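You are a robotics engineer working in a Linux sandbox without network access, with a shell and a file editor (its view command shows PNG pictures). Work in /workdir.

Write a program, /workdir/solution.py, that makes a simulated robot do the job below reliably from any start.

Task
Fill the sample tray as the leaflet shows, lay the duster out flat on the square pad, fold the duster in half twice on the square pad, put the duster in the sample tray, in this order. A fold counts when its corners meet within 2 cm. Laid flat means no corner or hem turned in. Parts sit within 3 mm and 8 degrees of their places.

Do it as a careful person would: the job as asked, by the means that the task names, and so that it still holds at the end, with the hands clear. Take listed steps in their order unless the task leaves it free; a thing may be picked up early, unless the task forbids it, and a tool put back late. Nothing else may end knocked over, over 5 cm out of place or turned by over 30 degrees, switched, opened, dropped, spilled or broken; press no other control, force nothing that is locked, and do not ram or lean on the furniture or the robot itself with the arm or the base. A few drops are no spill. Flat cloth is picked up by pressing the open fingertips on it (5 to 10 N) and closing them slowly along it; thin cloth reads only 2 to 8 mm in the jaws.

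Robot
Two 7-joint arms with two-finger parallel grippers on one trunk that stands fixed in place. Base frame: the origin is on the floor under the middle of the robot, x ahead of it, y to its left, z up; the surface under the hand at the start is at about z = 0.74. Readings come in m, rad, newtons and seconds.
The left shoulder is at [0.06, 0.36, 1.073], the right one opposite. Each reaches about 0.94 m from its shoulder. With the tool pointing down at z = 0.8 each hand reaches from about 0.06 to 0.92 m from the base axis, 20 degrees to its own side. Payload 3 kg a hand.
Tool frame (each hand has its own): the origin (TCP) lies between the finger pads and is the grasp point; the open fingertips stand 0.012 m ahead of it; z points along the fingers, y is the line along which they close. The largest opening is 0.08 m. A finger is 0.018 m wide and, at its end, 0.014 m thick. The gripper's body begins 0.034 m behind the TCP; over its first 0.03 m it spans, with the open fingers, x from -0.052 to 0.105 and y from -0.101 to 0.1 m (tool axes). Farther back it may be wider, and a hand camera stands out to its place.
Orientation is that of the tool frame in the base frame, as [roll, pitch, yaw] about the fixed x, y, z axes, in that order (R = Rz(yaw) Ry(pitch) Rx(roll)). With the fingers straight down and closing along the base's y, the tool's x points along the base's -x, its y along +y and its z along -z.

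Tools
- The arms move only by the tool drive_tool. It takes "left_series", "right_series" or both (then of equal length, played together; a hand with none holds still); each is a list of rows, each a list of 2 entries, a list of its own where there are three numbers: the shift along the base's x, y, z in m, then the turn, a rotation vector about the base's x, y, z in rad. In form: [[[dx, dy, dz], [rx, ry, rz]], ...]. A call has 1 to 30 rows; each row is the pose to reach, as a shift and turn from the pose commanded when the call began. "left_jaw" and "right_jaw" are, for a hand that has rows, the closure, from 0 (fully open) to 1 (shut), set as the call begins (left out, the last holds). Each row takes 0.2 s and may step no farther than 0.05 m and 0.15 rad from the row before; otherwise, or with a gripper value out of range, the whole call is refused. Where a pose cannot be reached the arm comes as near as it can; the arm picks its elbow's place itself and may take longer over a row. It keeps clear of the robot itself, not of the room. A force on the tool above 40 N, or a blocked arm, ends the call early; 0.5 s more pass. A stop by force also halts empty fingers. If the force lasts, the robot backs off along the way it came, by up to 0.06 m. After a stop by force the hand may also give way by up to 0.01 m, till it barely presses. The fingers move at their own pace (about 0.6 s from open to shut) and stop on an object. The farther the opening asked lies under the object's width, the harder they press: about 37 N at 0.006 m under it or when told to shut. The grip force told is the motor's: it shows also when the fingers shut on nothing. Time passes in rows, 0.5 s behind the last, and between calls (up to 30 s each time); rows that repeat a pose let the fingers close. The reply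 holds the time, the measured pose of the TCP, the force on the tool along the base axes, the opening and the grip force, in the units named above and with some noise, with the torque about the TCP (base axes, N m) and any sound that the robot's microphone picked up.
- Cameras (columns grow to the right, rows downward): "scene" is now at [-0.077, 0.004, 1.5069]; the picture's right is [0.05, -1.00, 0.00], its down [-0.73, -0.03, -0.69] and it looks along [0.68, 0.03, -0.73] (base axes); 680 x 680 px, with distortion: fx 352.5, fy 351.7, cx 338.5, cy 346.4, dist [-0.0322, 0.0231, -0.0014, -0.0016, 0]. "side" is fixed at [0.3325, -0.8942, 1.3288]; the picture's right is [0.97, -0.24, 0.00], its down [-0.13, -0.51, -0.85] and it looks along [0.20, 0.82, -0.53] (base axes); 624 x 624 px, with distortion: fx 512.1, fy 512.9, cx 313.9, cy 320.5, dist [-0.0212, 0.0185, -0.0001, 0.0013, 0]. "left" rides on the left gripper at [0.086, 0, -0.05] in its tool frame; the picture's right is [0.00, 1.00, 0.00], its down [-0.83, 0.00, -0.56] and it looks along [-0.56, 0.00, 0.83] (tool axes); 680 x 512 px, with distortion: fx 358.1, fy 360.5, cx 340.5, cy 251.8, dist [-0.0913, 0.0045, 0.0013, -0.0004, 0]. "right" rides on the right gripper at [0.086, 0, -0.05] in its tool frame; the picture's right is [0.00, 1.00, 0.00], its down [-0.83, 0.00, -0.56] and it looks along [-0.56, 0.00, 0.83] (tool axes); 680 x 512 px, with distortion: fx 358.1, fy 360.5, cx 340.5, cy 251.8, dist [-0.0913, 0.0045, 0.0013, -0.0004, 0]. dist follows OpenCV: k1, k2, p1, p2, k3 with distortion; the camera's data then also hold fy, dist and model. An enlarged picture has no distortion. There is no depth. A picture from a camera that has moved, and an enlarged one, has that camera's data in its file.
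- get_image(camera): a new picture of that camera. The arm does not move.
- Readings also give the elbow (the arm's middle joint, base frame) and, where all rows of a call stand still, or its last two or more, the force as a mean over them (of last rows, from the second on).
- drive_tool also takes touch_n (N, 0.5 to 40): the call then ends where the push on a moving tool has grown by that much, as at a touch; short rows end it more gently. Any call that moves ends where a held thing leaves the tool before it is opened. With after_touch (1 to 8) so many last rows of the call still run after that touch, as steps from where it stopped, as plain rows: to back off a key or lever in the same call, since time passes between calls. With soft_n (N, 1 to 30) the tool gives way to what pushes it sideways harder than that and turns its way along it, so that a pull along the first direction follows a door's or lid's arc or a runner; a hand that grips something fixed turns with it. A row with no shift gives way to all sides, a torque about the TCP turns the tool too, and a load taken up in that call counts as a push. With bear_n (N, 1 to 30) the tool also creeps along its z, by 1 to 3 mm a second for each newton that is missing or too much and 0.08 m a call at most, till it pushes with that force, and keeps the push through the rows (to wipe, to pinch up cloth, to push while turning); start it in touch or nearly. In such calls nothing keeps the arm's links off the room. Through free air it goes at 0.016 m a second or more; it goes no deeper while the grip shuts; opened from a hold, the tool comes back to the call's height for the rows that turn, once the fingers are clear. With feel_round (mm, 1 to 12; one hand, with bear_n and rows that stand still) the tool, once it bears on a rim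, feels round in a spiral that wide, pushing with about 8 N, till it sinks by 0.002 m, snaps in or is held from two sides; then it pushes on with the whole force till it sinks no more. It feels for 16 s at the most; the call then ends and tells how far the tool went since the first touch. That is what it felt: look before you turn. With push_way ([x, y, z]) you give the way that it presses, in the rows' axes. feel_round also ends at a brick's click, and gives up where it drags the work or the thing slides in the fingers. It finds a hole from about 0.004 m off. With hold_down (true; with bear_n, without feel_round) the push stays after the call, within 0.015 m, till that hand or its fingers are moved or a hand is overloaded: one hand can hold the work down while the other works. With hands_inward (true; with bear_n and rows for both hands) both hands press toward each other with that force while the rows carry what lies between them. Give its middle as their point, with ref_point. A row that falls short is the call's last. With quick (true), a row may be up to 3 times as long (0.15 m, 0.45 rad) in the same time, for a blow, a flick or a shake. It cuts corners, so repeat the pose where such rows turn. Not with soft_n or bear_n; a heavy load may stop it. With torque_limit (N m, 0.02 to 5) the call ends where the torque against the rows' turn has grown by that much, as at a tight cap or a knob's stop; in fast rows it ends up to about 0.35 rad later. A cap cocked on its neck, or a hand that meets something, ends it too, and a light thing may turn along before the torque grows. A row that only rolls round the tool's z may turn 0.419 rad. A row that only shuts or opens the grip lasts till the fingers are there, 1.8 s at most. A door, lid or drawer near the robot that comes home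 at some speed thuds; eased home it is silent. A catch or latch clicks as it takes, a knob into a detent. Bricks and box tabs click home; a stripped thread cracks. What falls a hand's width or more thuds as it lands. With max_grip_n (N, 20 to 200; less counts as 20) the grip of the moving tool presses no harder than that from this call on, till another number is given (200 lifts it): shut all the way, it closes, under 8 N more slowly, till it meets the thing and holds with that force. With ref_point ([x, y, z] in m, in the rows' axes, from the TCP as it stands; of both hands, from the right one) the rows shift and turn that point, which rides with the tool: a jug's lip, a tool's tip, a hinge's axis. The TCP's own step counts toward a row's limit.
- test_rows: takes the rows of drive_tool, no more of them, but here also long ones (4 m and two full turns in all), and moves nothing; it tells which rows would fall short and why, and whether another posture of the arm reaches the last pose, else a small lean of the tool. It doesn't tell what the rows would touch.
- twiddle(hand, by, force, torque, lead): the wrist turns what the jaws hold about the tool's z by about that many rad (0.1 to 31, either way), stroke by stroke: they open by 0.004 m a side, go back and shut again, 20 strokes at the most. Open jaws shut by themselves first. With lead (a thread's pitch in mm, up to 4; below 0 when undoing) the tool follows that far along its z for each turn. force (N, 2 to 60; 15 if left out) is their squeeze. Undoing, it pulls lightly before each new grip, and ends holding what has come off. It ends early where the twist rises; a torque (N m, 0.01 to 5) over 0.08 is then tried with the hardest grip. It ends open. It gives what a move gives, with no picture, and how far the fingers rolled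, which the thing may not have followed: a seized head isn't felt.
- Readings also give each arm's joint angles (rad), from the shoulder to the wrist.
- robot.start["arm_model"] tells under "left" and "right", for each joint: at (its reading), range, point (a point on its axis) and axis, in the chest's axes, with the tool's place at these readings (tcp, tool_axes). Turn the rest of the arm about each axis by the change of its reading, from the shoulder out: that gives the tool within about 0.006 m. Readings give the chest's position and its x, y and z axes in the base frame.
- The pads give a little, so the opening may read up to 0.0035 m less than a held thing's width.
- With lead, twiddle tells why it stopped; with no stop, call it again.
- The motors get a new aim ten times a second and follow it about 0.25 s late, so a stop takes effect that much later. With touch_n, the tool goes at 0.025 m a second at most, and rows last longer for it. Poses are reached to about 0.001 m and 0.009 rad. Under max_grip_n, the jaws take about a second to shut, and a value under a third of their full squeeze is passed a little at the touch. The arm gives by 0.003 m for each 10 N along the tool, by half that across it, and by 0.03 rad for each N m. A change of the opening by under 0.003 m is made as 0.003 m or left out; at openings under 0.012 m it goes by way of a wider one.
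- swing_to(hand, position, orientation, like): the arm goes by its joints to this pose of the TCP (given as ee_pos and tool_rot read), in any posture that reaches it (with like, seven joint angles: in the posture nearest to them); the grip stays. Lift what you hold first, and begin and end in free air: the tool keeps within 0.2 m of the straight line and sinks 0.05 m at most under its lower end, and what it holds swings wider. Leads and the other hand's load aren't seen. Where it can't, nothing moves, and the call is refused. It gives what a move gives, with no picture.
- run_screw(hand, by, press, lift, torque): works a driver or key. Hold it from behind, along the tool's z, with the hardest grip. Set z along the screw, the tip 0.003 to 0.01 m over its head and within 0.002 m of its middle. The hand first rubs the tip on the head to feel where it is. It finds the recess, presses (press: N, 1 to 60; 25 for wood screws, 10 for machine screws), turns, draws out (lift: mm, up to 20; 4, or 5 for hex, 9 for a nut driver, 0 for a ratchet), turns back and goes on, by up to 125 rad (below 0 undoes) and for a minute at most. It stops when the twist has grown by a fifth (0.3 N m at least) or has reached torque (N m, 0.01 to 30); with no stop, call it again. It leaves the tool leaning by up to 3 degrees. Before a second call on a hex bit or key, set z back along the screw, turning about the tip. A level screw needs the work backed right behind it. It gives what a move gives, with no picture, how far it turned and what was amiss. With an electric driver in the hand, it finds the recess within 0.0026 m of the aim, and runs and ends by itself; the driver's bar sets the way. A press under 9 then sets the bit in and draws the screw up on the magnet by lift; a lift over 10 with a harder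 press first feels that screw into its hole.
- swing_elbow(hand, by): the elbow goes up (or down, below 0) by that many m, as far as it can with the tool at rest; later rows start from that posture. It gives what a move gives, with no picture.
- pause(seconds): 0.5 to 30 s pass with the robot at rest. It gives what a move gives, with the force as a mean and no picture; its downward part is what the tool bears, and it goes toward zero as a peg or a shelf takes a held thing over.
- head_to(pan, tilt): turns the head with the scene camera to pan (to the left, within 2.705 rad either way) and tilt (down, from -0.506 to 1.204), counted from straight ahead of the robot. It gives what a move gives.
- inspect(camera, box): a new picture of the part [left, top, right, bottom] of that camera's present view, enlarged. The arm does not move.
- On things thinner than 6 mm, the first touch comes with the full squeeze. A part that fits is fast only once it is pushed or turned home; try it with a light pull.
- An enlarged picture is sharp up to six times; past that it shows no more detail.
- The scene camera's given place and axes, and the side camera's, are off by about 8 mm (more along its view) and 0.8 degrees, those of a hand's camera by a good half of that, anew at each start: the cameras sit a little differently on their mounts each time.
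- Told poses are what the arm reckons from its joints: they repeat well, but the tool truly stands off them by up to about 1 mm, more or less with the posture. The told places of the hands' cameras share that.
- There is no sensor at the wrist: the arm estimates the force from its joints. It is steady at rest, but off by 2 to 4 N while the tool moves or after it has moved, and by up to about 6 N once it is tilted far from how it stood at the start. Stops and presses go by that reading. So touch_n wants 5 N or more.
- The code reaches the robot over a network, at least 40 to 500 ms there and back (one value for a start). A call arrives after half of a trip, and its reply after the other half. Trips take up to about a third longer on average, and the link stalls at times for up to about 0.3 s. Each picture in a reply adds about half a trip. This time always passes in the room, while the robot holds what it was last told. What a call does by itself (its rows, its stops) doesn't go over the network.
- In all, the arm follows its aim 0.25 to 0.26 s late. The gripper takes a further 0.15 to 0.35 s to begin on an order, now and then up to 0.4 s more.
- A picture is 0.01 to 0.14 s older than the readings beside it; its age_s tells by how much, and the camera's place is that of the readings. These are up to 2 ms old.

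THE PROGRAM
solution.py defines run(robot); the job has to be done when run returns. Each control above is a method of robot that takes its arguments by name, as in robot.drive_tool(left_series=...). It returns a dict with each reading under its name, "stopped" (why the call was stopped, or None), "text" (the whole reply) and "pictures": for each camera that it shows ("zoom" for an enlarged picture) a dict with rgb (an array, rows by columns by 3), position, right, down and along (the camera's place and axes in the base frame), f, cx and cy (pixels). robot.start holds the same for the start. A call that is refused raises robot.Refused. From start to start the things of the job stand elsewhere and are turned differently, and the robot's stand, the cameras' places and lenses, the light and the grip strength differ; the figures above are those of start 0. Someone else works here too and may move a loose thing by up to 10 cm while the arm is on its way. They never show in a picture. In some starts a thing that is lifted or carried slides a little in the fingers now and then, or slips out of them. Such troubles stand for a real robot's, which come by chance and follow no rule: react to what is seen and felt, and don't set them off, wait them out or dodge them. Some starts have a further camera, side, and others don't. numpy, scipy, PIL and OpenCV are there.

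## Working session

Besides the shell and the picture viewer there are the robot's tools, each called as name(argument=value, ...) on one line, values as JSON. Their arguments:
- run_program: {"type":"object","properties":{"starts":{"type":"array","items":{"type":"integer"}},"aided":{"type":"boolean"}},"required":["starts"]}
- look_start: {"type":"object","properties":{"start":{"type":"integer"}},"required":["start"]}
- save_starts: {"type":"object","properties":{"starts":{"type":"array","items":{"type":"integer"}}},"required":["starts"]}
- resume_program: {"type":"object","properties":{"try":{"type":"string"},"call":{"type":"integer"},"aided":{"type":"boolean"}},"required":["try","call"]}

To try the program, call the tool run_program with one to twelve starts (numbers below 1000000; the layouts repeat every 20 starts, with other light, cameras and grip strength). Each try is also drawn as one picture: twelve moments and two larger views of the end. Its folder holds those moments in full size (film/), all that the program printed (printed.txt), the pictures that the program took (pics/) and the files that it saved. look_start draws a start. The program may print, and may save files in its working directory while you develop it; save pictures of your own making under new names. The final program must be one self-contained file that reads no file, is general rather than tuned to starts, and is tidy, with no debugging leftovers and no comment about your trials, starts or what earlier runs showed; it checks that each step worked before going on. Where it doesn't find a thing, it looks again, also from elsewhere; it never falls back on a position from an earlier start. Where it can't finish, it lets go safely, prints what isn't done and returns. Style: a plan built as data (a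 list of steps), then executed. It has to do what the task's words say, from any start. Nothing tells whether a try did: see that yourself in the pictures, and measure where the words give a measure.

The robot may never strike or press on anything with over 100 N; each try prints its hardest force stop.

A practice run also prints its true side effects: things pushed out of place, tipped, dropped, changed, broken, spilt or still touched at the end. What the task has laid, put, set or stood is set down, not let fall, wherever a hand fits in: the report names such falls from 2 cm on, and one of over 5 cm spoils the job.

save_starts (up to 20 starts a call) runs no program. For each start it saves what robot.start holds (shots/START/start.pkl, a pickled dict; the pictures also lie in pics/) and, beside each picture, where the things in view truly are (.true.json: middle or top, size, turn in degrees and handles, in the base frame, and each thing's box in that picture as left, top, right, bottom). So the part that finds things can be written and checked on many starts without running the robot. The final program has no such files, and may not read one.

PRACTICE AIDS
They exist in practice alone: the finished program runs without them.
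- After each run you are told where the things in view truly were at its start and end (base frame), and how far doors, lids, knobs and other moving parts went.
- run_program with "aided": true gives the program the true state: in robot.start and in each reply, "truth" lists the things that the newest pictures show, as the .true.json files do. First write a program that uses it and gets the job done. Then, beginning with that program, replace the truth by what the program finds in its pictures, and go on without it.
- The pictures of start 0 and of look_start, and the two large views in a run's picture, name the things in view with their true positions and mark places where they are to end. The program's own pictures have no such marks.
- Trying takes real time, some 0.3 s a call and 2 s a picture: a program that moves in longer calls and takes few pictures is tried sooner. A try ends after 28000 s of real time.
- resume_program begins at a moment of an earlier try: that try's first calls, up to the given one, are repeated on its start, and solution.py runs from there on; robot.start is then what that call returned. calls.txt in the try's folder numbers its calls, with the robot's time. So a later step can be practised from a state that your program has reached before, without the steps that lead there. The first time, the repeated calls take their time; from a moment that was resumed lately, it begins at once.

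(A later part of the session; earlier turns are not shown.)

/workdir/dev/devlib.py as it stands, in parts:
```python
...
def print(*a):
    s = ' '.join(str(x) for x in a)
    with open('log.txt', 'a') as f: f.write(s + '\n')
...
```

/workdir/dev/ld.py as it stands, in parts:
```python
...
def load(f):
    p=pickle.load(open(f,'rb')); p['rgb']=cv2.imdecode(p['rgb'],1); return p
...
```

run_program(starts=[41,43,44,46,47,49,50,51,53,55,58,60], aided=true)

```text
start 41: the program ran to its end; ended at 524 s after 334 calls; force stops 0; side effects: none; picture: runs/056_start41/film.png
truly, at the start (base frame, m): gold sample reflector middle [0.341, -0.322, 0.754], turned -174.0 degrees; white sample reflector middle [0.451, -0.336, 0.754], turned 88.0 degrees; silver sample reflector middle [0.64, -0.443, 0.754], turned 44.0 degrees; brown sample reflector middle [0.504, -0.482, 0.754], turned 103.0 degrees; black sample reflector middle [0.69, -0.352, 0.754], turned 105.0 degrees; blue sample lens middle [0.579, -0.446, 0.751], turned -49.0 degrees; pink sample lens middle [0.524, -0.355, 0.751], turned 136.0 degrees; red sample lens middle [0.4, -0.471, 0.751], turned 146.0 degrees; purple sample lens middle [0.599, -0.296, 0.751], turned -114.0 degrees; yellow sample lens middle [0.534, -0.3, 0.751], turned -91.0 degrees; green sample lens middle [0.709, -0.179, 0.751], turned -37.0 degrees; duster middle [0.49, 0.508, 0.754], its own corners [[0.47, 0.59, 0.741], [0.415, 0.528, 0.741], [0.545, 0.42, 0.743], [0.608, 0.482, 0.741]], 36% lying open; square pad top [0.5, 0.225, 0.742], turned -90.0 degrees; sample tray top [0.566, -0.11, 0.745], turned -90.0 degrees; sample tray middle [0.5, -0.11, 0.754], turned -90.0 degrees; sample tray leaflet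 middle [0.85, -0.162, 0.873], turned -90.0 degrees
truly, at the end (base frame, m): gold sample reflector middle [0.424, -0.058, 0.759], turned -144.0 degrees; white sample reflector middle [0.423, -0.162, 0.759], turned 88.0 degrees; silver sample reflector middle [0.424, -0.005, 0.759], turned 44.0 degrees; brown sample reflector middle [0.424, -0.215, 0.759], turned 104.0 degrees; black sample reflector middle [0.424, -0.111, 0.759], turned 150.0 degrees; blue sample lens middle [0.365, -0.132, 0.756], turned -49.0 degrees; pink sample lens middle [0.364, -0.176, 0.756], turned 136.0 degrees; red sample lens middle [0.365, 0.0, 0.756], turned 145.0 degrees; purple sample lens middle [0.364, -0.22, 0.756], turned -113.0 degrees; yellow sample lens middle [0.366, -0.044, 0.756], turned -91.0 degrees; green sample lens middle [0.366, -0.088, 0.756], turned 41.0 degrees; duster middle [0.58, -0.123, 0.752], its own corners [[0.633, -0.054, 0.747], [0.647, -0.066, 0.755], [0.633, -0.044, 0.754], [0.64, -0.064, 0.746]], 25% lying open; square pad top [0.5, 0.225, 0.742], turned -90.0 degrees; sample tray top [0.567, -0.11, 0.745], turned -90.0 degrees; folded blue t-shirt middle [0.549, 0.873, 0.769], turned -89.0 degrees; folded blue t-shirt middle [0.556, 0.876, 0.749], turned -91.0 degrees

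start 43: the program ran to its end; ended at 1440 s after 726 calls; force stops 2, the hardest at 40 N; side effects: none; picture: runs/056_start43/film.png
truly, at the start (base frame, m): gold sample reflector middle [0.486, -0.447, 0.754], turned -140.0 degrees; white sample reflector middle [0.514, -0.619, 0.754], turned 155.0 degrees; silver sample reflector middle [0.61, -0.456, 0.754], turned 102.0 degrees; brown sample reflector middle [0.707, -0.509, 0.754], turned -25.0 degrees; black sample reflector middle [0.908, -0.576, 0.754], turned -153.0 degrees; blue sample lens middle [0.523, -0.508, 0.751], turned -23.0 degrees; pink sample lens middle [0.554, -0.45, 0.751], turned -90.0 degrees; red sample lens middle [0.431, -0.515, 0.751], turned -137.0 degrees; purple sample lens middle [0.615, -0.526, 0.751], turned -101.0 degrees; yellow sample lens middle [0.789, -0.503, 0.751], turned 169.0 degrees; green sample lens middle [0.634, -0.589, 0.751], turned 126.0 degrees; duster middle [0.604, 0.394, 0.754], its own corners [[0.561, 0.469, 0.741], [0.535, 0.389, 0.741], [0.667, 0.304, 0.741], [0.645, 0.385, 0.759]], 34% lying open; square pad top [0.6, 0.075, 0.742], turned -90.0 degrees; sample tray top [0.667, -0.26, 0.745], turned -90.0 degrees; sample tray middle [0.6, -0.26, 0.754], turned -90.0 degrees
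truly, at the end (base frame, m): gold sample reflector middle [0.524, -0.208, 0.759], turned -140.0 degrees; white sample reflector middle [0.524, -0.312, 0.759], turned 155.0 degrees; silver sample reflector middle [0.524, -0.156, 0.759], turned 104.0 degrees; brown sample reflector middle [0.525, -0.365, 0.759], turned -25.0 degrees; black sample reflector middle [0.524, -0.259, 0.759], turned 102.0 degrees; blue sample lens middle [0.464, -0.282, 0.756], turned -22.0 degrees; pink sample lens middle [0.465, -0.326, 0.756], turned -90.0 degrees; red sample lens middle [0.465, -0.15, 0.756], turned -136.0 degrees; purple sample lens middle [0.465, -0.37, 0.756], turned -102.0 degrees; yellow sample lens middle [0.464, -0.195, 0.756], turned 169.0 degrees; green sample lens middle [0.465, -0.238, 0.756], turned 126.0 degrees; duster middle [0.521, 0.346, 0.757], its own corners [[0.55, 0.327, 0.748], [0.485, 0.283, 0.764], [0.585, 0.279, 0.741], [0.48, 0.279, 0.741]], 22% lying open; square pad top [0.6, 0.075, 0.742], turned -90.0 degrees; sample tray top [0.667, -0.26, 0.745], turned -90.0 degrees; strap box middle [0.4, 0.805, 0.751], turned -95.0 degrees; folded blue t-shirt middle [0.648, 0.723, 0.769], turned -89.0 degrees
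EXC ^^^^^^^^^^^^^^
  File "solution.py", line 216, in call
    reply = getattr(self.robot, control)(**arguments)
  File "solution.py", line 1771, in g
    if time.time()-_T0>CAP: raise SystemError('real time cap')
                            ^^^^^^^^^^^^^^^^^^^^^^^^^^^^^^^^^^
SystemError: real time cap

start 44: the program ran to its end; ended at 588 s after 342 calls; force stops 0; side effects: none; picture: runs/056_start44/film.png
truly, at the start (base frame, m): gold sample reflector middle [0.468, -0.597, 0.754], turned 18.0 degrees; white sample reflector middle [0.519, -0.444, 0.754], turned 56.0 degrees; silver sample reflector middle [0.601, -0.529, 0.754], turned -172.0 degrees; brown sample reflector middle [0.811, -0.596, 0.754], turned -89.0 degrees; black sample reflector middle [0.678, -0.451, 0.754], turned 96.0 degrees; blue sample lens middle [0.601, -0.454, 0.751], turned -30.0 degrees; pink sample lens middle [0.587, -0.636, 0.751], turned -44.0 degrees; red sample lens middle [0.666, -0.517, 0.751], turned -114.0 degrees; purple sample lens middle [0.804, -0.455, 0.751], turned -56.0 degrees; yellow sample lens middle [0.758, -0.506, 0.751], turned -74.0 degrees; green sample lens middle [0.744, -0.442, 0.751], turned 13.0 degrees; duster middle [0.691, 0.379, 0.756], its own corners [[0.671, 0.45, 0.741], [0.63, 0.378, 0.741], [0.721, 0.273, 0.741], [0.817, 0.391, 0.741]], 30% lying open; square pad top [0.6, 0.075, 0.742], turned -90.0 degrees; sample tray top [0.667, -0.26, 0.745], turned -90.0 degrees; sample tray middle [0.6, -0.26, 0.754], turned -90.0 degrees
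truly, at the end (base frame, m): gold sample reflector middle [0.525, -0.207, 0.759], turned 17.0 degrees; white sample reflector middle [0.524, -0.312, 0.759], turned 56.0 degrees; silver sample reflector middle [0.524, -0.156, 0.759], turned -159.0 degrees; brown sample reflector middle [0.523, -0.364, 0.759], turned -89.0 degrees; black sample reflector middle [0.524, -0.259, 0.759], turned 98.0 degrees; blue sample lens middle [0.465, -0.282, 0.756], turned -30.0 degrees; pink sample lens middle [0.465, -0.327, 0.756], turned -44.0 degrees; red sample lens middle [0.466, -0.15, 0.756], turned -113.0 degrees; purple sample lens middle [0.465, -0.37, 0.756], turned -12.0 degrees; yellow sample lens middle [0.465, -0.193, 0.756], turned -74.0 degrees; green sample lens middle [0.465, -0.238, 0.756], turned 13.0 degrees; duster middle [0.676, -0.268, 0.75], its own corners [[0.718, -0.195, 0.748], [0.728, -0.191, 0.747], [0.732, -0.198, 0.76], [0.72, -0.193, 0.746]], 26% lying open; square pad top [0.6, 0.075, 0.742], turned -90.0 degrees; sample tray top [0.667, -0.26, 0.745], turned -90.0 degrees; strap box middle [0.4, 0.805, 0.751], turned -95.0 degrees; folded blue t-shirt middle [0.648, 0.723, 0.769], turned -89.0 degrees

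start 46: the program ran to its end; ended at 1018 s after 571 calls; force stops 0; side effects: none; picture: runs/056_start46/film.png
truly, at the start (base frame, m): gold sample reflector middle [0.518, -0.546, 0.754], turned -168.0 degrees; white sample reflector middle [0.451, -0.338, 0.754], turned -7.0 degrees; silver sample reflector middle [0.53, -0.448, 0.754], turned 41.0 degrees; brown sample reflector middle [0.664, -0.529, 0.754], turned 33.0 degrees; black sample reflector middle [0.694, -0.379, 0.754], turned -6.0 degrees; blue sample lens middle [0.427, -0.431, 0.751], turned -57.0 degrees; pink sample lens middle [0.532, -0.363, 0.751], turned -107.0 degrees; red sample lens middle [0.339, -0.449, 0.751], turned -4.0 degrees; purple sample lens middle [0.354, -0.385, 0.751], turned 97.0 degrees; yellow sample lens middle [0.389, -0.337, 0.751], turned -97.0 degrees; green sample lens middle [0.606, -0.384, 0.751], turned 66.0 degrees; duster middle [0.594, 0.476, 0.753], its own corners [[0.541, 0.539, 0.741], [0.518, 0.456, 0.742], [0.674, 0.396, 0.741], [0.636, 0.492, 0.748]], 39% lying open; square pad top [0.5, 0.175, 0.742], turned -90.0 degrees; sample tray top [0.567, -0.16, 0.745], turned -90.0 degrees; sample tray middle [0.5, -0.16, 0.754], turned -90.0 degrees
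truly, at the end (base frame, m): gold sample reflector middle [0.425, -0.108, 0.759], turned -167.0 degrees; white sample reflector middle [0.424, -0.212, 0.759], turned -8.0 degrees; silver sample reflector middle [0.423, -0.056, 0.759], turned 42.0 degrees; brown sample reflector middle [0.425, -0.264, 0.759], turned 33.0 degrees; black sample reflector middle [0.424, -0.16, 0.759], turned -7.0 degrees; blue sample lens middle [0.365, -0.182, 0.756], turned -56.0 degrees; pink sample lens middle [0.364, -0.226, 0.756], turned -105.0 degrees; red sample lens middle [0.364, -0.05, 0.756], turned -4.0 degrees; purple sample lens middle [0.364, -0.269, 0.756], turned 98.0 degrees; yellow sample lens middle [0.364, -0.095, 0.756], turned -98.0 degrees; green sample lens middle [0.365, -0.139, 0.756], turned 83.0 degrees; duster middle [0.58, -0.174, 0.752], its own corners [[0.648, -0.121, 0.746], [0.649, -0.119, 0.755], [0.645, -0.112, 0.755], [0.647, -0.128, 0.748]], 22% lying open; square pad top [0.5, 0.175, 0.742], turned -90.0 degrees; sample tray top [0.567, -0.16, 0.745], turned -90.0 degrees; folded blue t-shirt middle [0.548, 0.823, 0.769], turned -89.0 degrees; folded blue t-shirt middle [0.555, 0.826, 0.749], turned -91.0 degrees

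start 47: the program ran to its end; ended at 737 s after 522 calls; force stops 1, the hardest at 40 N; side effects: none; picture: runs/056_start47/film.png
truly, at the start (base frame, m): gold sample reflector middle [0.659, -0.483, 0.754], turned -38.0 degrees; white sample reflector middle [0.581, -0.412, 0.754], turned -178.0 degrees; silver sample reflector middle [0.67, -0.411, 0.754], turned 2.0 degrees; brown sample reflector middle [0.752, -0.504, 0.754], turned -116.0 degrees; black sample reflector middle [0.772, -0.576, 0.754], turned 33.0 degrees; blue sample lens middle [0.861, -0.372, 0.751], turned -32.0 degrees; pink sample lens middle [0.536, -0.612, 0.751], turned 116.0 degrees; red sample lens middle [0.488, -0.448, 0.751], turned 12.0 degrees; purple sample lens middle [0.726, -0.4, 0.751], turned 127.0 degrees; yellow sample lens middle [0.526, -0.539, 0.751], turned 51.0 degrees; green sample lens middle [0.822, -0.47, 0.751], turned -4.0 degrees; duster middle [0.685, 0.425, 0.755], its own corners [[0.637, 0.495, 0.741], [0.615, 0.421, 0.741], [0.773, 0.329, 0.741], [0.798, 0.502, 0.742]], 45% lying open; square pad top [0.65, 0.125, 0.742], turned -90.0 degrees; sample tray top [0.717, -0.21, 0.745], turned -90.0 degrees; sample tray middle [0.65, -0.21, 0.754], turned -90.0 degrees
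truly, at the end (base frame, m): gold sample reflector middle [0.574, -0.158, 0.759], turned -39.0 degrees; white sample reflector middle [0.574, -0.261, 0.759], turned -178.0 degrees; silver sample reflector middle [0.574, -0.107, 0.759], turned 2.0 degrees; brown sample reflector middle [0.574, -0.313, 0.759], turned -115.0 degrees; black sample reflector middle [0.573, -0.209, 0.759], turned 34.0 degrees; blue sample lens middle [0.516, -0.233, 0.756], turned 43.0 degrees; pink sample lens middle [0.515, -0.276, 0.756], turned 116.0 degrees; red sample lens middle [0.516, -0.099, 0.756], turned 14.0 degrees; purple sample lens middle [0.514, -0.319, 0.756], turned 127.0 degrees; yellow sample lens middle [0.515, -0.144, 0.756], turned 45.0 degrees; green sample lens middle [0.514, -0.188, 0.756], turned -4.0 degrees; duster middle [0.713, -0.211, 0.752], its own corners [[0.75, -0.136, 0.747], [0.76, -0.136, 0.752], [0.754, -0.126, 0.752], [0.757, -0.142, 0.746]], 23% lying open; square pad top [0.65, 0.125, 0.742], turned -90.0 degrees; sample tray top [0.717, -0.21, 0.745], turned -90.0 degrees; strap box middle [0.45, 0.855, 0.751], turned -95.0 degrees; folded blue t-shirt middle [0.698, 0.773, 0.769], turned -89.0 degrees

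start 49: the program ran to its end; ended at 1218 s after 716 calls; force stops 0; side effects: none; picture: runs/056_start49/film.png
truly, at the start (base frame, m): gold sample reflector middle [0.403, -0.516, 0.754], turned 93.0 degrees; white sample reflector middle [0.588, -0.691, 0.754], turned 176.0 degrees; silver sample reflector middle [0.64, -0.62, 0.754], turned -170.0 degrees; brown sample reflector middle [0.352, -0.6, 0.754], turned -20.0 degrees; black sample reflector middle [0.592, -0.52, 0.754], turned -40.0 degrees; blue sample lens middle [0.444, -0.597, 0.751], turned -105.0 degrees; pink sample lens middle [0.464, -0.529, 0.751], turned -118.0 degrees; red sample lens middle [0.425, -0.712, 0.751], turned 39.0 degrees; purple sample lens middle [0.662, -0.501, 0.751], turned 139.0 degrees; yellow sample lens middle [0.525, -0.718, 0.751], turned -156.0 degrees; green sample lens middle [0.677, -0.557, 0.751], turned 18.0 degrees; duster middle [0.541, 0.327, 0.756], its own corners [[0.516, 0.395, 0.741], [0.475, 0.328, 0.742], [0.597, 0.248, 0.741], [0.651, 0.41, 0.745]], 37% lying open; square pad top [0.5, 0.025, 0.742], turned -90.0 degrees; sample tray top [0.567, -0.31, 0.745], turned -90.0 degrees; sample tray middle [0.5, -0.31, 0.754], turned -90.0 degrees
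truly, at the end (base frame, m): gold sample reflector middle [0.423, -0.257, 0.759], turned 93.0 degrees; white sample reflector middle [0.424, -0.361, 0.759], turned 176.0 degrees; silver sample reflector middle [0.423, -0.206, 0.759], turned -170.0 degrees; brown sample reflector middle [0.424, -0.414, 0.759], turned -20.0 degrees; black sample reflector middle [0.424, -0.31, 0.759], turned -39.0 degrees; blue sample lens middle [0.365, -0.333, 0.756], turned -105.0 degrees; pink sample lens middle [0.366, -0.376, 0.756], turned -130.0 degrees; red sample lens middle [0.364, -0.2, 0.756], turned 39.0 degrees; purple sample lens middle [0.365, -0.419, 0.756], turned 139.0 degrees; yellow sample lens middle [0.365, -0.243, 0.756], turned -156.0 degrees; green sample lens middle [0.365, -0.288, 0.756], turned 17.0 degrees; duster middle [0.577, -0.327, 0.751], its own corners [[0.64, -0.271, 0.748], [0.65, -0.268, 0.752], [0.645, -0.262, 0.758], [0.627, -0.27, 0.761]], 26% lying open; square pad top [0.5, 0.025, 0.742], turned -90.0 degrees; sample tray top [0.567, -0.31, 0.745], turned -90.0 degrees; folded blue t-shirt middle [0.548, 0.673, 0.769], turned -89.0 degrees; folded blue t-shirt middle [0.555, 0.676, 0.749], turned -91.0 degrees

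start 50: the program ran to its end; ended at 1192 s after 797 calls; force stops 2, the hardest at 40 N; side effects: none; picture: runs/056_start50/film.png
truly, at the start (base frame, m): gold sample reflector middle [0.471, -0.571, 0.754], turned 68.0 degrees; white sample reflector middle [0.452, -0.386, 0.754], turned -6.0 degrees; silver sample reflector middle [0.486, -0.483, 0.754], turned -15.0 degrees; brown sample reflector middle [0.573, -0.569, 0.754], turned -80.0 degrees; black sample reflector middle [0.526, -0.41, 0.754], turned 75.0 degrees; blue sample lens middle [0.393, -0.5, 0.751], turned -168.0 degrees; pink sample lens middle [0.712, -0.486, 0.751], turned -154.0 degrees; red sample lens middle [0.284, -0.575, 0.751], turned 152.0 degrees; purple sample lens middle [0.621, -0.484, 0.751], turned -177.0 degrees; yellow sample lens middle [0.309, -0.458, 0.751], turned -21.0 degrees; green sample lens middle [0.378, -0.438, 0.751], turned 17.0 degrees; duster middle [0.503, 0.403, 0.757], its own corners [[0.461, 0.494, 0.741], [0.445, 0.395, 0.741], [0.584, 0.317, 0.741], [0.595, 0.478, 0.741]], 35% lying open; square pad top [0.45, 0.125, 0.742], turned -90.0 degrees; sample tray top [0.517, -0.21, 0.745], turned -90.0 degrees; sample tray middle [0.45, -0.21, 0.754], turned -90.0 degrees; sample tray leaflet middle [0.782, -0.198, 0.873], turned -101.0 degrees
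truly, at the end (base frame, m): gold sample reflector middle [0.375, -0.157, 0.759], turned 68.0 degrees; white sample reflector middle [0.374, -0.262, 0.759], turned -6.0 degrees; silver sample reflector middle [0.374, -0.106, 0.759], turned -15.0 degrees; brown sample reflector middle [0.375, -0.314, 0.759], turned -79.0 degrees; black sample reflector middle [0.375, -0.21, 0.759], turned 75.0 degrees; blue sample lens middle [0.315, -0.232, 0.756], turned 179.0 degrees; pink sample lens middle [0.315, -0.275, 0.756], turned 178.0 degrees; red sample lens middle [0.316, -0.099, 0.756], turned 152.0 degrees; purple sample lens middle [0.315, -0.319, 0.756], turned 125.0 degrees; yellow sample lens middle [0.315, -0.143, 0.756], turned -74.0 degrees; green sample lens middle [0.316, -0.188, 0.756], turned 15.0 degrees; duster middle [0.348, 0.127, 0.754], its own corners [[0.298, -0.007, 0.743], [0.304, 0.003, 0.747], [0.379, 0.2, 0.744], [0.321, 0.211, 0.743]], 32% lying open; square pad top [0.45, 0.125, 0.742], turned -90.0 degrees; sample tray top [0.517, -0.21, 0.745], turned -90.0 degrees; sample tray middle [0.45, -0.21, 0.754], turned -90.0 degrees

start 51: the program ran to its end; ended at 874 s after 501 calls; force stops 0; side effects: none; picture: runs/056_start51/film.png
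truly, at the start (base frame, m): gold sample reflector middle [0.49, -0.545, 0.754], turned 99.0 degrees; white sample reflector middle [0.678, -0.72, 0.754], turned 157.0 degrees; silver sample reflector middle [0.561, -0.74, 0.754], turned 34.0 degrees; brown sample reflector middle [0.769, -0.7, 0.754], turned -94.0 degrees; black sample reflector middle [0.641, -0.634, 0.754], turned -49.0 degrees; blue sample lens middle [0.528, -0.605, 0.751], turned 145.0 degrees; pink sample lens middle [0.433, -0.588, 0.751], turned 96.0 degrees; red sample lens middle [0.449, -0.643, 0.751], turned 15.0 degrees; purple sample lens middle [0.622, -0.568, 0.751], turned 154.0 degrees; yellow sample lens middle [0.7, -0.64, 0.751], turned -108.0 degrees; green sample lens middle [0.455, -0.699, 0.751], turned -101.0 degrees; duster middle [0.574, 0.249, 0.753], its own corners [[0.523, 0.324, 0.741], [0.504, 0.244, 0.741], [0.651, 0.176, 0.741], [0.681, 0.311, 0.741]], 39% lying open; square pad top [0.6, -0.025, 0.742], turned -90.0 degrees; sample tray top [0.667, -0.36, 0.745], turned -90.0 degrees
truly, at the end (base frame, m): gold sample reflector middle [0.524, -0.308, 0.759], turned 100.0 degrees; white sample reflector middle [0.524, -0.411, 0.759], turned 159.0 degrees; silver sample reflector middle [0.524, -0.256, 0.759], turned 34.0 degrees; brown sample reflector middle [0.524, -0.464, 0.759], turned -97.0 degrees; black sample reflector middle [0.524, -0.36, 0.759], turned -49.0 degrees; blue sample lens middle [0.528, -0.605, 0.751], turned 145.0 degrees; pink sample lens middle [0.475, -0.41, 0.765], turned 93.0 degrees; red sample lens middle [0.449, -0.643, 0.751], turned 15.0 degrees; purple sample lens middle [0.465, -0.47, 0.756], turned 165.0 degrees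; yellow sample lens middle [0.7, -0.64, 0.751], turned -108.0 degrees; green sample lens middle [0.455, -0.699, 0.751], turned -101.0 degrees; duster middle [0.574, 0.249, 0.753], its own corners [[0.523, 0.324, 0.741], [0.504, 0.244, 0.741], [0.651, 0.176, 0.741], [0.681, 0.311, 0.741]], 39% lying open; square pad top [0.6, -0.025, 0.742], turned -90.0 degrees; sample tray top [0.667, -0.36, 0.745], turned -90.0 degrees; strap box middle [0.4, 0.705, 0.751], turned -95.0 degrees; red tub middle [0.4, 0.792, 0.758], turned -90.0 degrees

start 53: the program ran to its end; ended at 1420 s after 722 calls; force stops 1, the hardest at 40 N; side effects: none; picture: runs/056_start53/film.png
truly, at the start (base frame, m): gold sample reflector middle [0.465, -0.304, 0.754], turned 103.0 degrees; white sample reflector middle [0.678, -0.359, 0.754], turned -10.0 degrees; silver sample reflector middle [0.539, -0.424, 0.754], turned -82.0 degrees; brown sample reflector middle [0.734, -0.43, 0.754], turned 148.0 degrees; black sample reflector middle [0.631, -0.454, 0.754], turned 172.0 degrees; blue sample lens middle [0.423, -0.377, 0.751], turned 22.0 degrees; pink sample lens middle [0.527, -0.485, 0.751], turned 3.0 degrees; red sample lens middle [0.429, -0.483, 0.751], turned -92.0 degrees; purple sample lens middle [0.815, -0.261, 0.751], turned 72.0 degrees; yellow sample lens middle [0.745, -0.353, 0.751], turned -120.0 degrees; green sample lens middle [0.537, -0.306, 0.751], turned -25.0 degrees; duster middle [0.65, 0.513, 0.756], its own corners [[0.545, 0.549, 0.741], [0.579, 0.503, 0.741], [0.739, 0.455, 0.741], [0.691, 0.639, 0.741]], 40% lying open; square pad top [0.6, 0.225, 0.742], turned -90.0 degrees; sample tray top [0.666, -0.11, 0.745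], turned -90.0 degrees; sample tray middle [0.6, -0.11, 0.754], turned -90.0 degrees; sample tray leaflet middle [0.959, -0.201, 0.873], turned -94.0 degrees
truly, at the end (base frame, m): gold sample reflector middle [0.524, -0.059, 0.759], turned 103.0 degrees; white sample reflector middle [0.524, -0.162, 0.759], turned -10.0 degrees; silver sample reflector middle [0.524, -0.006, 0.759], turned -82.0 degrees; brown sample reflector middle [0.524, -0.214, 0.759], turned 147.0 degrees; black sample reflector middle [0.524, -0.11, 0.759], turned 172.0 degrees; blue sample lens middle [0.465, -0.132, 0.756], turned 22.0 degrees; pink sample lens middle [0.466, -0.177, 0.756], turned 4.0 degrees; red sample lens middle [0.465, -0.001, 0.756], turned -92.0 degrees; purple sample lens middle [0.465, -0.219, 0.756], turned 163.0 degrees; yellow sample lens middle [0.465, -0.045, 0.756], turned -120.0 degrees; green sample lens middle [0.465, -0.089, 0.756], turned -25.0 degrees; duster middle [0.586, 0.219, 0.746], its own corners [[0.696, 0.087, 0.757], [0.704, 0.342, 0.754], [0.467, 0.327, 0.743], [0.557, 0.103, 0.745]], 75% lying open; square pad top [0.6, 0.225, 0.742], turned -90.0 degrees; sample tray top [0.667, -0.11, 0.745], turned -90.0 degrees

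start 55: the program ran to its end; ended at 508 s after 376 calls; force stops 0; side effects: st pink on the floor; picture: runs/056_start55/film.png
truly, at the start (base frame, m): gold sample reflector middle [0.305, -0.511, 0.754], turned -112.0 degrees; white sample reflector middle [0.658, -0.481, 0.754], turned 69.0 degrees; silver sample reflector middle [0.303, -0.367, 0.754], turned -156.0 degrees; brown sample reflector middle [0.47, -0.422, 0.754], turned 136.0 degrees; black sample reflector middle [0.552, -0.384, 0.754], turned -141.0 degrees; blue sample lens middle [0.472, -0.504, 0.751], turned 141.0 degrees; pink sample lens middle [0.666, -0.418, 0.751], turned -154.0 degrees; red sample lens middle [0.387, -0.391, 0.751], turned 149.0 degrees; purple sample lens middle [0.447, -0.331, 0.751], turned 2.0 degrees; yellow sample lens middle [0.296, -0.426, 0.751], turned -89.0 degrees; green sample lens middle [0.539, -0.485, 0.751], turned 77.0 degrees; duster middle [0.515, 0.45, 0.754], its own corners [[0.459, 0.517, 0.741], [0.453, 0.434, 0.741], [0.586, 0.379, 0.742], [0.603, 0.549, 0.741]], 40% lying open; square pad top [0.45, 0.175, 0.742], turned -90.0 degrees; sample tray top [0.517, -0.16, 0.745], turned -90.0 degrees; sample tray leaflet middle [0.8, -0.211, 0.873], turned -90.0 degrees; sample tray middle [0.45, -0.16, 0.754], turned -90.0 degrees
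truly, at the end (base frame, m): gold sample reflector middle [0.374, -0.108, 0.759], turned -113.0 degrees; white sample reflector middle [0.374, -0.212, 0.759], turned 84.0 degrees; silver sample reflector middle [0.374, -0.056, 0.759], turned -96.0 degrees; brown sample reflector middle [0.374, -0.263, 0.759], turned 134.0 degrees; black sample reflector middle [0.374, -0.16, 0.759], turned -140.0 degrees; blue sample lens middle [0.472, -0.504, 0.751], turned 141.0 degrees; pink sample lens middle [-0.079, -0.294, 0.012], turned -47.0 degrees; red sample lens middle [0.387, -0.391, 0.751], turned 149.0 degrees; purple sample lens middle [0.315, -0.27, 0.756], turned -43.0 degrees; yellow sample lens middle [0.296, -0.426, 0.751], turned -89.0 degrees; green sample lens middle [0.539, -0.485, 0.751], turned 77.0 degrees; duster middle [0.515, 0.45, 0.754], its own corners [[0.459, 0.517, 0.741], [0.453, 0.434, 0.741], [0.586, 0.379, 0.742], [0.603, 0.549, 0.741]], 40% lying open; square pad top [0.45, 0.175, 0.742], turned -90.0 degrees; sample tray top [0.517, -0.16, 0.745], turned -90.0 degrees; folded blue t-shirt middle [0.498, 0.823, 0.769], turned -89.0 degrees; folded blue t-shirt middle [0.505, 0.826, 0.749], turned -91.0 degrees

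start 58: the program ran to its end; ended at 1603 s after 849 calls; force stops 0; side effects: st cloth is still touched; picture: runs/056_start58/film.png
truly, at the start (base frame, m): gold sample reflector middle [0.439, -0.37, 0.754], turned -171.0 degrees; white sample reflector middle [0.654, -0.461, 0.754], turned -2.0 degrees; silver sample reflector middle [0.748, -0.429, 0.754], turned 0.0 degrees; brown sample reflector middle [0.442, -0.453, 0.754], turned -119.0 degrees; black sample reflector middle [0.84, -0.474, 0.754], turned 156.0 degrees; blue sample lens middle [0.703, -0.335, 0.751], turned -85.0 degrees; pink sample lens middle [0.446, -0.524, 0.751], turned 167.0 degrees; red sample lens middle [0.695, -0.402, 0.751], turned -179.0 degrees; purple sample lens middle [0.585, -0.501, 0.751], turned -89.0 degrees; yellow sample lens middle [0.623, -0.348, 0.751], turned 114.0 degrees; green sample lens middle [0.761, -0.48, 0.751], turned 8.0 degrees; duster middle [0.562, 0.469, 0.754], its own corners [[0.496, 0.54, 0.741], [0.491, 0.46, 0.741], [0.647, 0.393, 0.742], [0.666, 0.535, 0.742]], 40% lying open; square pad top [0.6, 0.175, 0.742], turned -90.0 degrees; sample tray top [0.666, -0.16, 0.745], turned -90.0 degrees; sample tray middle [0.6, -0.16, 0.754], turned -90.0 degrees
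truly, at the end (base frame, m): gold sample reflector middle [0.525, -0.109, 0.759], turned -170.0 degrees; white sample reflector middle [0.524, -0.213, 0.759], turned -2.0 degrees; silver sample reflector middle [0.525, -0.057, 0.759], turned 0.0 degrees; brown sample reflector middle [0.524, -0.264, 0.759], turned -119.0 degrees; black sample reflector middle [0.524, -0.161, 0.759], turned -159.0 degrees; blue sample lens middle [0.465, -0.182, 0.756], turned -83.0 degrees; pink sample lens middle [0.465, -0.227, 0.756], turned 167.0 degrees; red sample lens middle [0.465, -0.051, 0.756], turned -178.0 degrees; purple sample lens middle [0.465, -0.271, 0.756], turned -90.0 degrees; yellow sample lens middle [0.465, -0.095, 0.756], turned 114.0 degrees; green sample lens middle [0.465, -0.139, 0.756], turned 8.0 degrees; duster middle [0.487, 0.436, 0.755], its own corners [[0.488, 0.39, 0.745], [0.532, 0.435, 0.747], [0.453, 0.307, 0.743], [0.497, 0.488, 0.782]], 25% lying open; square pad top [0.6, 0.175, 0.742], turned -90.0 degrees; sample tray top [0.667, -0.16, 0.745], turned -90.0 degrees; folded blue t-shirt middle [0.649, 0.823, 0.769], turned -89.0 degrees; folded blue t-shirt middle [0.656, 0.826, 0.749], turned -91.0 degrees
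EXC ^^^^^^^^^^^^^^
  File "solution.py", line 216, in call
    reply = getattr(self.robot, control)(**arguments)
  File "solution.py", line 1771, in g
    if time.time()-_T0>CAP: raise SystemError('real time cap')
                            ^^^^^^^^^^^^^^^^^^^^^^^^^^^^^^^^^^
SystemError: real time cap

start 60: the program ran to its end; ended at 1246 s after 723 calls; force stops 0; side effects: none; picture: runs/056_start60/film.png
truly, at the start (base frame, m): gold sample reflector middle [0.425, -0.36, 0.754], turned -36.0 degrees; white sample reflector middle [0.524, -0.363, 0.754], turned -172.0 degrees; silver sample reflector middle [0.629, -0.298, 0.754], turned -92.0 degrees; brown sample reflector middle [0.779, -0.441, 0.754], turned -75.0 degrees; black sample reflector middle [0.79, -0.361, 0.754], turned -107.0 degrees; blue sample lens middle [0.815, -0.209, 0.751], turned 6.0 degrees; pink sample lens middle [0.667, -0.404, 0.751], turned 147.0 degrees; red sample lens middle [0.707, -0.334, 0.751], turned 170.0 degrees; purple sample lens middle [0.43, -0.475, 0.751], turned 30.0 degrees; yellow sample lens middle [0.508, -0.426, 0.751], turned 78.0 degrees; green sample lens middle [0.795, -0.297, 0.751], turned 84.0 degrees; duster middle [0.693, 0.518, 0.754], its own corners [[0.64, 0.593, 0.741], [0.629, 0.509, 0.741], [0.766, 0.445, 0.742], [0.812, 0.573, 0.741]], 36% lying open; square pad top [0.6, 0.225, 0.742], turned -90.0 degrees; sample tray top [0.666, -0.11, 0.745], turned -90.0 degrees; sample tray middle [0.6, -0.11, 0.754], turned -90.0 degrees
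truly, at the end (base frame, m): gold sample reflector middle [0.524, -0.058, 0.759], turned -40.0 degrees; white sample reflector middle [0.525, -0.161, 0.759], turned -172.0 degrees; silver sample reflector middle [0.523, -0.006, 0.759], turned -92.0 degrees; brown sample reflector middle [0.524, -0.213, 0.759], turned -74.0 degrees; black sample reflector middle [0.523, -0.11, 0.759], turned -107.0 degrees; blue sample lens middle [0.465, -0.132, 0.756], turned 81.0 degrees; pink sample lens middle [0.465, -0.176, 0.756], turned 125.0 degrees; red sample lens middle [0.465, 0.001, 0.756], turned 169.0 degrees; purple sample lens middle [0.465, -0.221, 0.756], turned 30.0 degrees; yellow sample lens middle [0.465, -0.045, 0.756], turned 77.0 degrees; green sample lens middle [0.465, -0.088, 0.756], turned 83.0 degrees; duster middle [0.595, 0.238, 0.745], its own corners [[0.477, 0.379, 0.743], [0.733, 0.353, 0.753], [0.717, 0.095, 0.743], [0.46, 0.124, 0.755]], 97% lying open; square pad top [0.6, 0.225, 0.742], turned -90.0 degrees; sample tray top [0.667, -0.11, 0.745], turned -90.0 degrees
```

```bash
cd /workdir; for d in runs/056*; do echo "== $d $(grep -m1 variant $d/log.txt | cut -d' ' -f3,4) real $(grep ^real $d/log.txt)"; grep -E "Could not|Laying the" $d/log.txt | grep -v dropped | sort | uniq -c | cut -c1-130; echo "  trails $(grep -c 'DO trail' $d/log.txt) lays $(grep -c 'DO lay' $d/log.txt) smooth $(grep -cE 'DO (comb|brush|iron)' $d/log.txt)" $(grep -E "^STEP (lay|fold|put)" $d/log.txt | sed -E 's/STEP (lay|fold|put).* ([0-9]+)/\1\2/'); done; grep -h DROP runs/056*/log.txt
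```

```text
== runs/056_start41 6 None real real 1055.4028148651123
  trails 1 lays 1 smooth 1 lay201 fold267 fold290 put311
== runs/056_start43 7 None real real 4203.0288915634155
      1 Could not fold the duster in half: the duster slipped or the hands were stopped.
      1 Laying the duster out: the duster slipped or the hands were stopped
      7 Laying the duster out: the hands cannot get down to the duster
      1 Laying the duster out: the right camera cannot get to its viewpoint
  trails 14 lays 9 smooth 2 lay233 fold326 lay338
== runs/056_start44 5 None real real 1422.458869934082
  trails 1 lays 2 smooth 1 lay195 fold275 fold298 put319
== runs/056_start46 0 offset real real 2510.1706256866455
      1 Could not fold the duster in half again: the corners do not meet.
      3 Could not lay the duster flat on the pad: the duster cannot be seen whole.
      1 Could not settle the duster in the tray: it does not lie folded in the bay.
  trails 3 lays 2 smooth 3 lay237 fold314 fold337 lay357 fold448 fold471 put492 lay513 lay532 lay551
== runs/056_start47 2 offset real real 1634.5690956115723
      1 Could not seat the yellow lens: it does not go into its hole.
  trails 1 lays 1 smooth 3 lay356 fold455 fold478 put499
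== runs/056_start49 8 None real real 3561.4483621120453
      1 Could not fold the duster in half again: the corners do not meet.
      1 Laying the duster out: the hands cannot get down to the duster
  trails 8 lays 8 smooth 3 lay216 fold271 fold294 lay314 fold649 fold672 put693
== runs/056_start50 4 offset real real 2700.6553819179535
      1 Could not fold the duster in half again: the duster slipped or the hands were stopped.
      3 Could not lay the duster flat on the pad: the duster cannot be seen whole.
      1 Could not seat the blue lens: it does not go into its hole.
      2 Could not seat the copper reflector: it does not go into its hole.
      1 Could not seat the yellow lens: it does not go into its hole.
  trails 2 lays 2 smooth 3 lay554 fold653 fold676 lay687 lay750 lay773
== runs/056_start51 3 drop real real 1377.4004955291748
      1 Could not seat the pink lens: it does not go into its hole.
      2 Could not seat the pink lens: it does not stay where it was seen.
  trails 0 lays 0 smooth 0
== runs/056_start53 10 None real real 3685.9492223262787
      1 Could not fold the duster in half: the duster slipped or the hands were stopped.
      4 Could not fold the duster in half: the hands cannot get down to the duster.
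      1 Could not settle the duster in the tray: it does not lie folded in the bay.
      3 Laying the duster out: the hands cannot get down to the duster
      1 Laying the duster out: the pinch did not take the cloth
  trails 6 lays 5 smooth 9 lay195 fold408 lay411 fold417 fold440 put461 lay482 fold683 lay686 fold692 lay695 fold701 lay704 fold710
== runs/056_start55 1 drop real real 821.2626292705536
      1 Could not seat the pink lens: it does not go into its hole.
      2 Could not seat the pink lens: it is not in sight.
  trails 0 lays 0 smooth 0
== runs/056_start58 9 None real real 4203.334075450897
      1 Could not fold the duster in half again: the duster slipped or the hands were stopped.
      2 Could not fold the duster in half: the duster slipped or the hands were stopped.
      2 Laying the duster out: the duster cannot be pinched where it lies
      4 Laying the duster out: the hands cannot get down to the duster
  trails 11 lays 8 smooth 10 lay207 fold323 lay335 fold377 fold400 lay411 fold668 lay680
== runs/056_start60 11 None real real 3262.1135160923004
      5 Could not fold the duster in half: the hands cannot get down to the duster.
      1 Could not put the duster in the tray: the duster cannot be pinched where it lies.
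      1 Laying the duster out: the duster cannot be pinched where it lies
      4 Laying the duster out: the hands cannot get down to the duster
      7 Laying the duster out: the right camera cannot get to its viewpoint
  trails 11 lays 5 smooth 7 lay195 fold256 fold279 put300 lay301 fold684 lay687 fold693 lay695 fold701 lay703 fold709 lay712 fold718
  DROP copper reflector (0, array([  0.2124,   0.2721, -12.    ]))
  DROP white reflector (0, array([ -0.8875,  -0.0809, -12.    ]))
  DROP black reflector (0, array([ -0.5939,   1.0338, -12.    ]))
  DROP gold reflector (0, array([ -1.4139,  -0.8872, -12.    ]))
  DROP silver reflector (0, array([  2.8986,   1.1665, -12.    ]))
  DROP purple lens (0, array([ -0.5325,  -0.1384, -11.8   ]))
  DROP pink lens (64, array([-14.4574,   1.2735, -10.8   ]))
  DROP copper reflector (0, array([ -7.622 ,   0.0471, -12.    ]))
  DROP white reflector (0, array([  0.1354,  -0.9036, -12.    ]))
  DROP black reflector (0, array([ -0.4987,   2.1959, -12.    ]))
  DROP gold reflector (15, array([18.3875, 11.8633, -9.    ]))
  DROP silver reflector (0, array([  0.5445,  -0.6927, -12.    ]))
  DROP purple lens (0, array([ -0.7823,  -0.0978, -11.8   ]))
  DROP pink lens (64, array([ -3.3675,  14.3344, -10.8   ]))
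```

```bash
cd /workdir; cat dev/ctxlog.sh; for s in 43 49 53 58 60; do echo "=== $s"; grep -B2 -m1 -E "cannot get down|cannot get to its" runs/056_start$s/log.txt | cut -c1-520; done
```

```text
#!/bin/bash
# ctxlog.sh rundir regex before after [nth]
n=$(grep -n -E "$2" /workdir/runs/$1/log.txt | sed -n "${5:-1}p" | cut -d: -f1); sed -n "$((n-$3)),$((n+$4))p" /workdir/runs/$1/log.txt | sed -E "s/'(left|right)_jaw'/j/g; s/drive_tool //; s/^ +//; s/\[\[.*//; s/\(the readings.*//; s/stopped in row/STOP/; s/the force on the tool changed by as much as was asked/touch/; s/get_image \{'camera': /IMG /; s/t=[0-9.]+ //; s/\{\} //; s/(\.[0-9]{4})[0-9]+/\1/g" | cut -c1-${W:-170}
=== 43
   [367] t=639.9 get_image {'camera': 'right'}
   [368] t=642.3 drive_tool {'right_jaw': 0.562} Rx5 [0.5039, 0.1526, 0.8708] F[-1.0, 0.4, -1.5] o=0.0352/0.1 right hand out of reach, approached as far as the arm can: row 3 (row 3: the arm would meet the other arm; short by 0.009 m and 0.017 rad)
Laying the duster out: the hands cannot get down to the duster
=== 49
   [523] t=893.2 get_image {'camera': 'right'}
   [524] t=895.1 drive_tool {'right_jaw': 0.562} Rx5 [0.4354, 0.0706, 0.9108] F[-0.7, 1.2, 0.0] o=0.0348/0.2 right hand out of reach, approached as far as the arm can: row 2 (row 2: joint 1 at its end (1 is at the shoulder); short by 0.023 m and 0.035 rad)
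Laying the duster out: the hands cannot get down to the duster
=== 53
   [409] t=756.9 drive_tool {'right_jaw': 0.55, 'left_jaw': 0.55} Lx9 [0.4584, 0.3042, 0.8156] F[-0.9, -1.5, 0.3] o=0.036/0.1 Rx9 [0.4532, 0.137, 0.8067] F[0.9, 0.2, 0.2] o=0.0355/0.0 left hand out of reach, approached as far as the arm can: row 9 (row 9: the arm would meet the other arm; short by 0.011 m and 0.017 rad)
   [410] t=758.8 drive_tool {} Lx5 [0.4553, 0.3069, 0.7878] F[-0.3, -0.9, 0.5] o=0.036/0.0 Rx5 [0.4523, 0.1376, 0.7741] F[-0.4, 0.0, 0.7] o=0.0355/0.0 left hand out of reach, approached as far as the arm can: row 3 (row 3: the arm would meet the other arm; short by 0.014 m and 0.0 rad)
Could not fold the duster in half: the hands cannot get down to the duster.
=== 58
   [444] t=782.7 get_image {'camera': 'right'}
   [445] t=784.7 drive_tool {'right_jaw': 0.562} Rx4 [0.4973, 0.169, 0.9519] F[2.8, 1.7, 1.2] o=0.0348/0.0 right hand out of reach, approached as far as the arm can: row 1 (row 1: the arm would meet the other arm; short by 0.044 m and 0.07 rad)
Laying the duster out: the hands cannot get down to the duster
=== 60
   [336] t=531.7 get_image {'camera': 'right'}
   [337] t=534.0 drive_tool {'right_jaw': 0.562} Rx5 [0.4822, 0.2087, 0.9514] F[1.5, -1.1, -0.4] o=0.0354/0.2 right hand out of reach, approached as far as the arm can: row 1 (row 1: the arm would meet the other arm; short by 0.038 m and 0.087 rad)
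Laying the duster out: the hands cannot get down to the duster
```

```bash
cd /workdir; for s in 43 50 53 58; do echo "=== $s"; grep -B2 -E "Could not fold.*slipped" runs/056_start$s/log.txt | cut -c1-480; done
```

```text
=== 43
  TRUE ahead open 0.57 top 0.831 z [13, 84, 77, 12] d [135, 240, 134, 262, 289, 280] h282 [[0.696, 0.212, 0.753], [0.582, 0.196, 0.824], [0.577, -0.044, 0.817], [0.694, -0.05, 0.752]]
   [335] t=566.5 drive_tool {} Lx6 [0.6654, 0.1702, 0.7908] F[0.5, -0.5, 1.2] o=0.0026/26.6 Rx6 [0.6612, -0.0084, 0.7963] F[-0.7, 1.2, 0.0] o=0.0022/27.0 right hand out of reach, approached as far as the arm can: row 4 (row 4: joint 1, 2 at its end (1 is at the shoulder); short by 0.007 m and 0.0 rad)
Could not fold the duster in half: the duster slipped or the hands were stopped.
=== 50
  TRUE ahead open 0.3 top 0.845 z [86, 99, 3, 14] d [15, 164, 23, 149, 151, 162] h138 [[0.586, 0.11, 0.826], [0.59, 0.103, 0.839], [0.605, 0.235, 0.743], [0.586, 0.241, 0.754]]
   [685] t=1024.0 drive_tool {} Lx8 [0.5478, 0.1589, 0.8418] F[0.2, 1.0, -1.6] o=0.0032/27.0 left hand out of reach, approached as far as the arm can: row 5 (row 5: joint 3, 7 at its end (1 is at the shoulder); short by 0.024 m and 0.087 rad)
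Could not fold the duster in half again: the duster slipped or the hands were stopped.
=== 53
  TRUE pinched open 0.89 top 0.767 z [17, 14, 21, 19] d [254, 253, 255, 236, 360, 346] h360 [[0.696, 0.087, 0.757], [0.704, 0.341, 0.754], [0.451, 0.351, 0.761], [0.46, 0.096, 0.759]]
   [716] t=1408.7 drive_tool {} Lx7 [0.5214, 0.3124, 0.8273] F[-0.2, -0.6, 0.1] o=0.0018/21.3 Rx7 [0.5235, 0.1393, 0.8227] F[0.4, -1.9, -0.2] o=0.0022/21.3 the left forearm leant on something, up to 21 N stopped in row 5 (left hand): the arm was blocked (arm near the other arm)
Could not fold the duster in half: the duster slipped or the hands were stopped.
=== 58
  TRUE ahead open 0.55 top 0.835 z [14, 19, 95, 82] d [265, 132, 239, 142, 288, 285] h278 [[0.694, 0.039, 0.754], [0.696, 0.304, 0.759], [0.588, 0.294, 0.835], [0.57, 0.056, 0.822]]
   [332] t=574.5 drive_tool {} Lx6 [0.6228, 0.2588, 0.8283] F[-0.1, -1.4, 1.0] o=0.0018/36.5 Rx6 [0.6257, 0.0824, 0.8259] F[0.3, 1.8, 0.5] o=0.0022/36.6 left hand out of reach, approached as far as the arm can: row 2 (row 2: the arm would meet the other arm; short by 0.008 m and 0.035 rad)
Could not fold the duster in half: the duster slipped or the hands were stopped.
--
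  TRUE ahead open 0.26 top 0.857 z [117, 21, 3, 78] d [136, 18, 156, 59, 151, 145] h136 [[0.702, 0.189, 0.857], [0.696, 0.285, 0.761], [0.697, 0.288, 0.743], [0.677, 0.153, 0.818]]
   [409] t=708.3 drive_tool {} Lx8 [0.6384, 0.2139, 0.8431] F[-1.0, -1.0, -0.4] o=0.0029/37.2 left hand out of reach, approached as far as the arm can: row 5 (row 5: joint 3, 7 at its end (1 is at the shoulder); short by 0.027 m and 0.07 rad)
Could not fold the duster in half again: the duster slipped or the hands were stopped.
--
  TRUE ahead open 0.56 top 0.844 z [80, 104, 6, 7] d [252, 144, 265, 113, 295, 280] h286 [[0.61, 0.306, 0.82], [0.595, 0.056, 0.844], [0.698, 0.034, 0.746], [0.696, 0.299, 0.747]]
   [677] t=1221.4 drive_tool {} Lx6 [0.6665, 0.2575, 0.7835] F[-1.7, -2.2, -1.1] o=0.0015/37.3 Rx6 [0.6825, 0.0777, 0.7679] F[1.7, 5.0, 0.3] o=0.0022/36.7 left hand out of reach, approached as far as the arm can: row 5 (row 5: the arm would meet the other arm; short by 0.018 m and 0.017 rad)
Could not fold the duster in half: the duster slipped or the hands were stopped.
```

```bash
cd /workdir; ls runs/056_start43 | grep -v '^p[0-9]' ; sed -n '330,336p' runs/056_start43/calls.txt | cut -c1-300; python - <<'EOF'
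import pickle,glob,numpy as np
np.set_printoptions(precision=3,suppress=True,linewidth=200)
s=pickle.load(open(sorted(glob.glob('shots/*/start.pkl'))[0],'rb'))
print(s.keys())
for h in ('left','right'):
    m=s['arm_model'][h]; print(h,{k:v for k,v in m.items() if k!='joints'})
    for j in m.get('joints',[]): print('  ',j)
EOF
ls dev
```

```text
calls.txt
film
film.png
log.txt
pics
printed.txt
solution.py
330 559.7 s drive_tool
331 561.1 s drive_tool
332 563.3 s drive_tool
333 563.5 s get_image
334 564.0 s get_image
335 566.5 s drive_tool
336 567.6 s drive_tool
dict_keys(['stopped', 'text', 'clock', 'left_ee_pos', 'left_tool_rot', 'left_wrist_force', 'left_wrist_torque', 'left_opening', 'left_finger_force', 'left_joint angles', 'left_elbow', 'right_ee_pos', 'right_tool_rot', 'right_wrist_force', 'right_wrist_torque', 'right_opening', 'right_finger_force', 'right_joint angles', 'right_elbow', 'chest position', 'chest axes', 'head pan, tilt', 'pictures', 'arm_model'])
left {'at': [0.10455, 0.05882, 0.05585, 2.00521, -0.00367, 1.07757, 0.16266], 'range': [[-2.86234, 2.86234], [-1.72788, 1.72788], [-2.86234, 2.86234], [0.10472, 3.03687], [-2.86234, 2.86234], [-0.57596, 3.12414], [-3.64774, 2.07694]], 'point': [[0.06, 0.36, 0.0], [0.06, 0.36, 0.0], [0.0785, 0.3581, 0.3155], [0.1598, 0.3449, 0.3106], [0.5322, 0.2843, 0.2015], [0.5322, 0.2843, 0.2015], [0.619, 0.2701, 0.0945]], 'axis': [[0.0, 0.0, -1.0], [0.1043, 0.9945, 0.0], [-0.0585, 0.0061, -0.9983], [0.1596, 0.9872, -0.0033], [-0.8693, 0.1421, 0.4735], [0.1613, 0.9869, -0.0001], [0.0, 0.0001, 1.0]], 'slides': [False, False, False, False, False, False, False], 'tcp': [0.619, 0.2701, -0.0055], 'tool_axes': [[-1.0, -0.0006, 0.0], [-0.0006, 1.0, -0.0001], [0.0, -0.0001, -1.0]]}
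right {'at': [0.02269, -0.16389, 0.00471, 2.25601, 0.0007, 1.04964, 0.02705], 'range': [[-2.86234, 2.86234], [-1.72788, 1.72788], [-2.86234, 2.86234], [0.10472, 3.03687], [-2.86234, 2.86234], [-0.57596, 3.12414], [-3.64774, 2.07694]], 'point': [[0.06, -0.36, 0.0], [0.06, -0.36, 0.0], [0.0085, -0.3612, 0.3118], [0.0898, -0.3589, 0.3252], [0.4638, -0.3488, 0.2055], [0.4638, -0.3488, 0.2055], [0.5517, -0.3464, 0.0985]], 'axis': [[0.0, 0.0, 1.0], [-0.0228, 0.9997, 0.0], [-0.1631, -0.0037, 0.9866], [-0.0274, 0.9996, -0.0008], [0.8668, 0.0234, -0.4981], [-0.027, 0.9996, -0.0001], [-0.0003, -0.0001, -1.0]], 'slides': [False, False, False, False, False, False, False], 'tcp': [0.5517, -0.3464, -0.0015], 'tool_axes': [[-1.0, 0.0001, 0.0003], [0.0001, 1.0, -0.0001], [-0.0003, -0.0001, -1.0]]}
cal0.pkl
cal11.pkl
cal13.pkl
cal18.pkl
cal3.pkl
cal5.pkl
cal7.pkl
cal9.pkl
calL0.pkl
calL11.pkl
calL13.pkl
calL18.pkl
calL3.pkl
calL5.pkl
calL7.pkl
calL9.pkl
calR0.pkl
calR11.pkl
calR13.pkl
calR18.pkl
calR3.pkl
calR5.pkl
calR7.pkl
calR9.pkl
ctx.py
ctxlog.sh
devlib.py
e1.py
e10.py
e11.py
e12.py
e2.py
e3.py
e4.py
e5.py
e6.py
e7.py
e8.py
e9.py
ed.py
ends.py
g_old.py
geo1.py
geo2.py
h_old.py
h_ridge.py
inhand.py
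l.sh
last.sh
ld.py
lib0.py
lib1.py
looks.py
mk.sh
mont.py
moved.py
off.py
pickerr.py
pics.py
rel.py
rs.sh
seq.py
sheet.py
show.sh
src_0130
summ.py
t1.py
t10.py
t11.py
t2.py
t3.py
t4.py
t5.py
t6.py
t7.py
t8.py
t9.py
x.py
x13.py
x13b.py
xlib.py
zoomc.py
```

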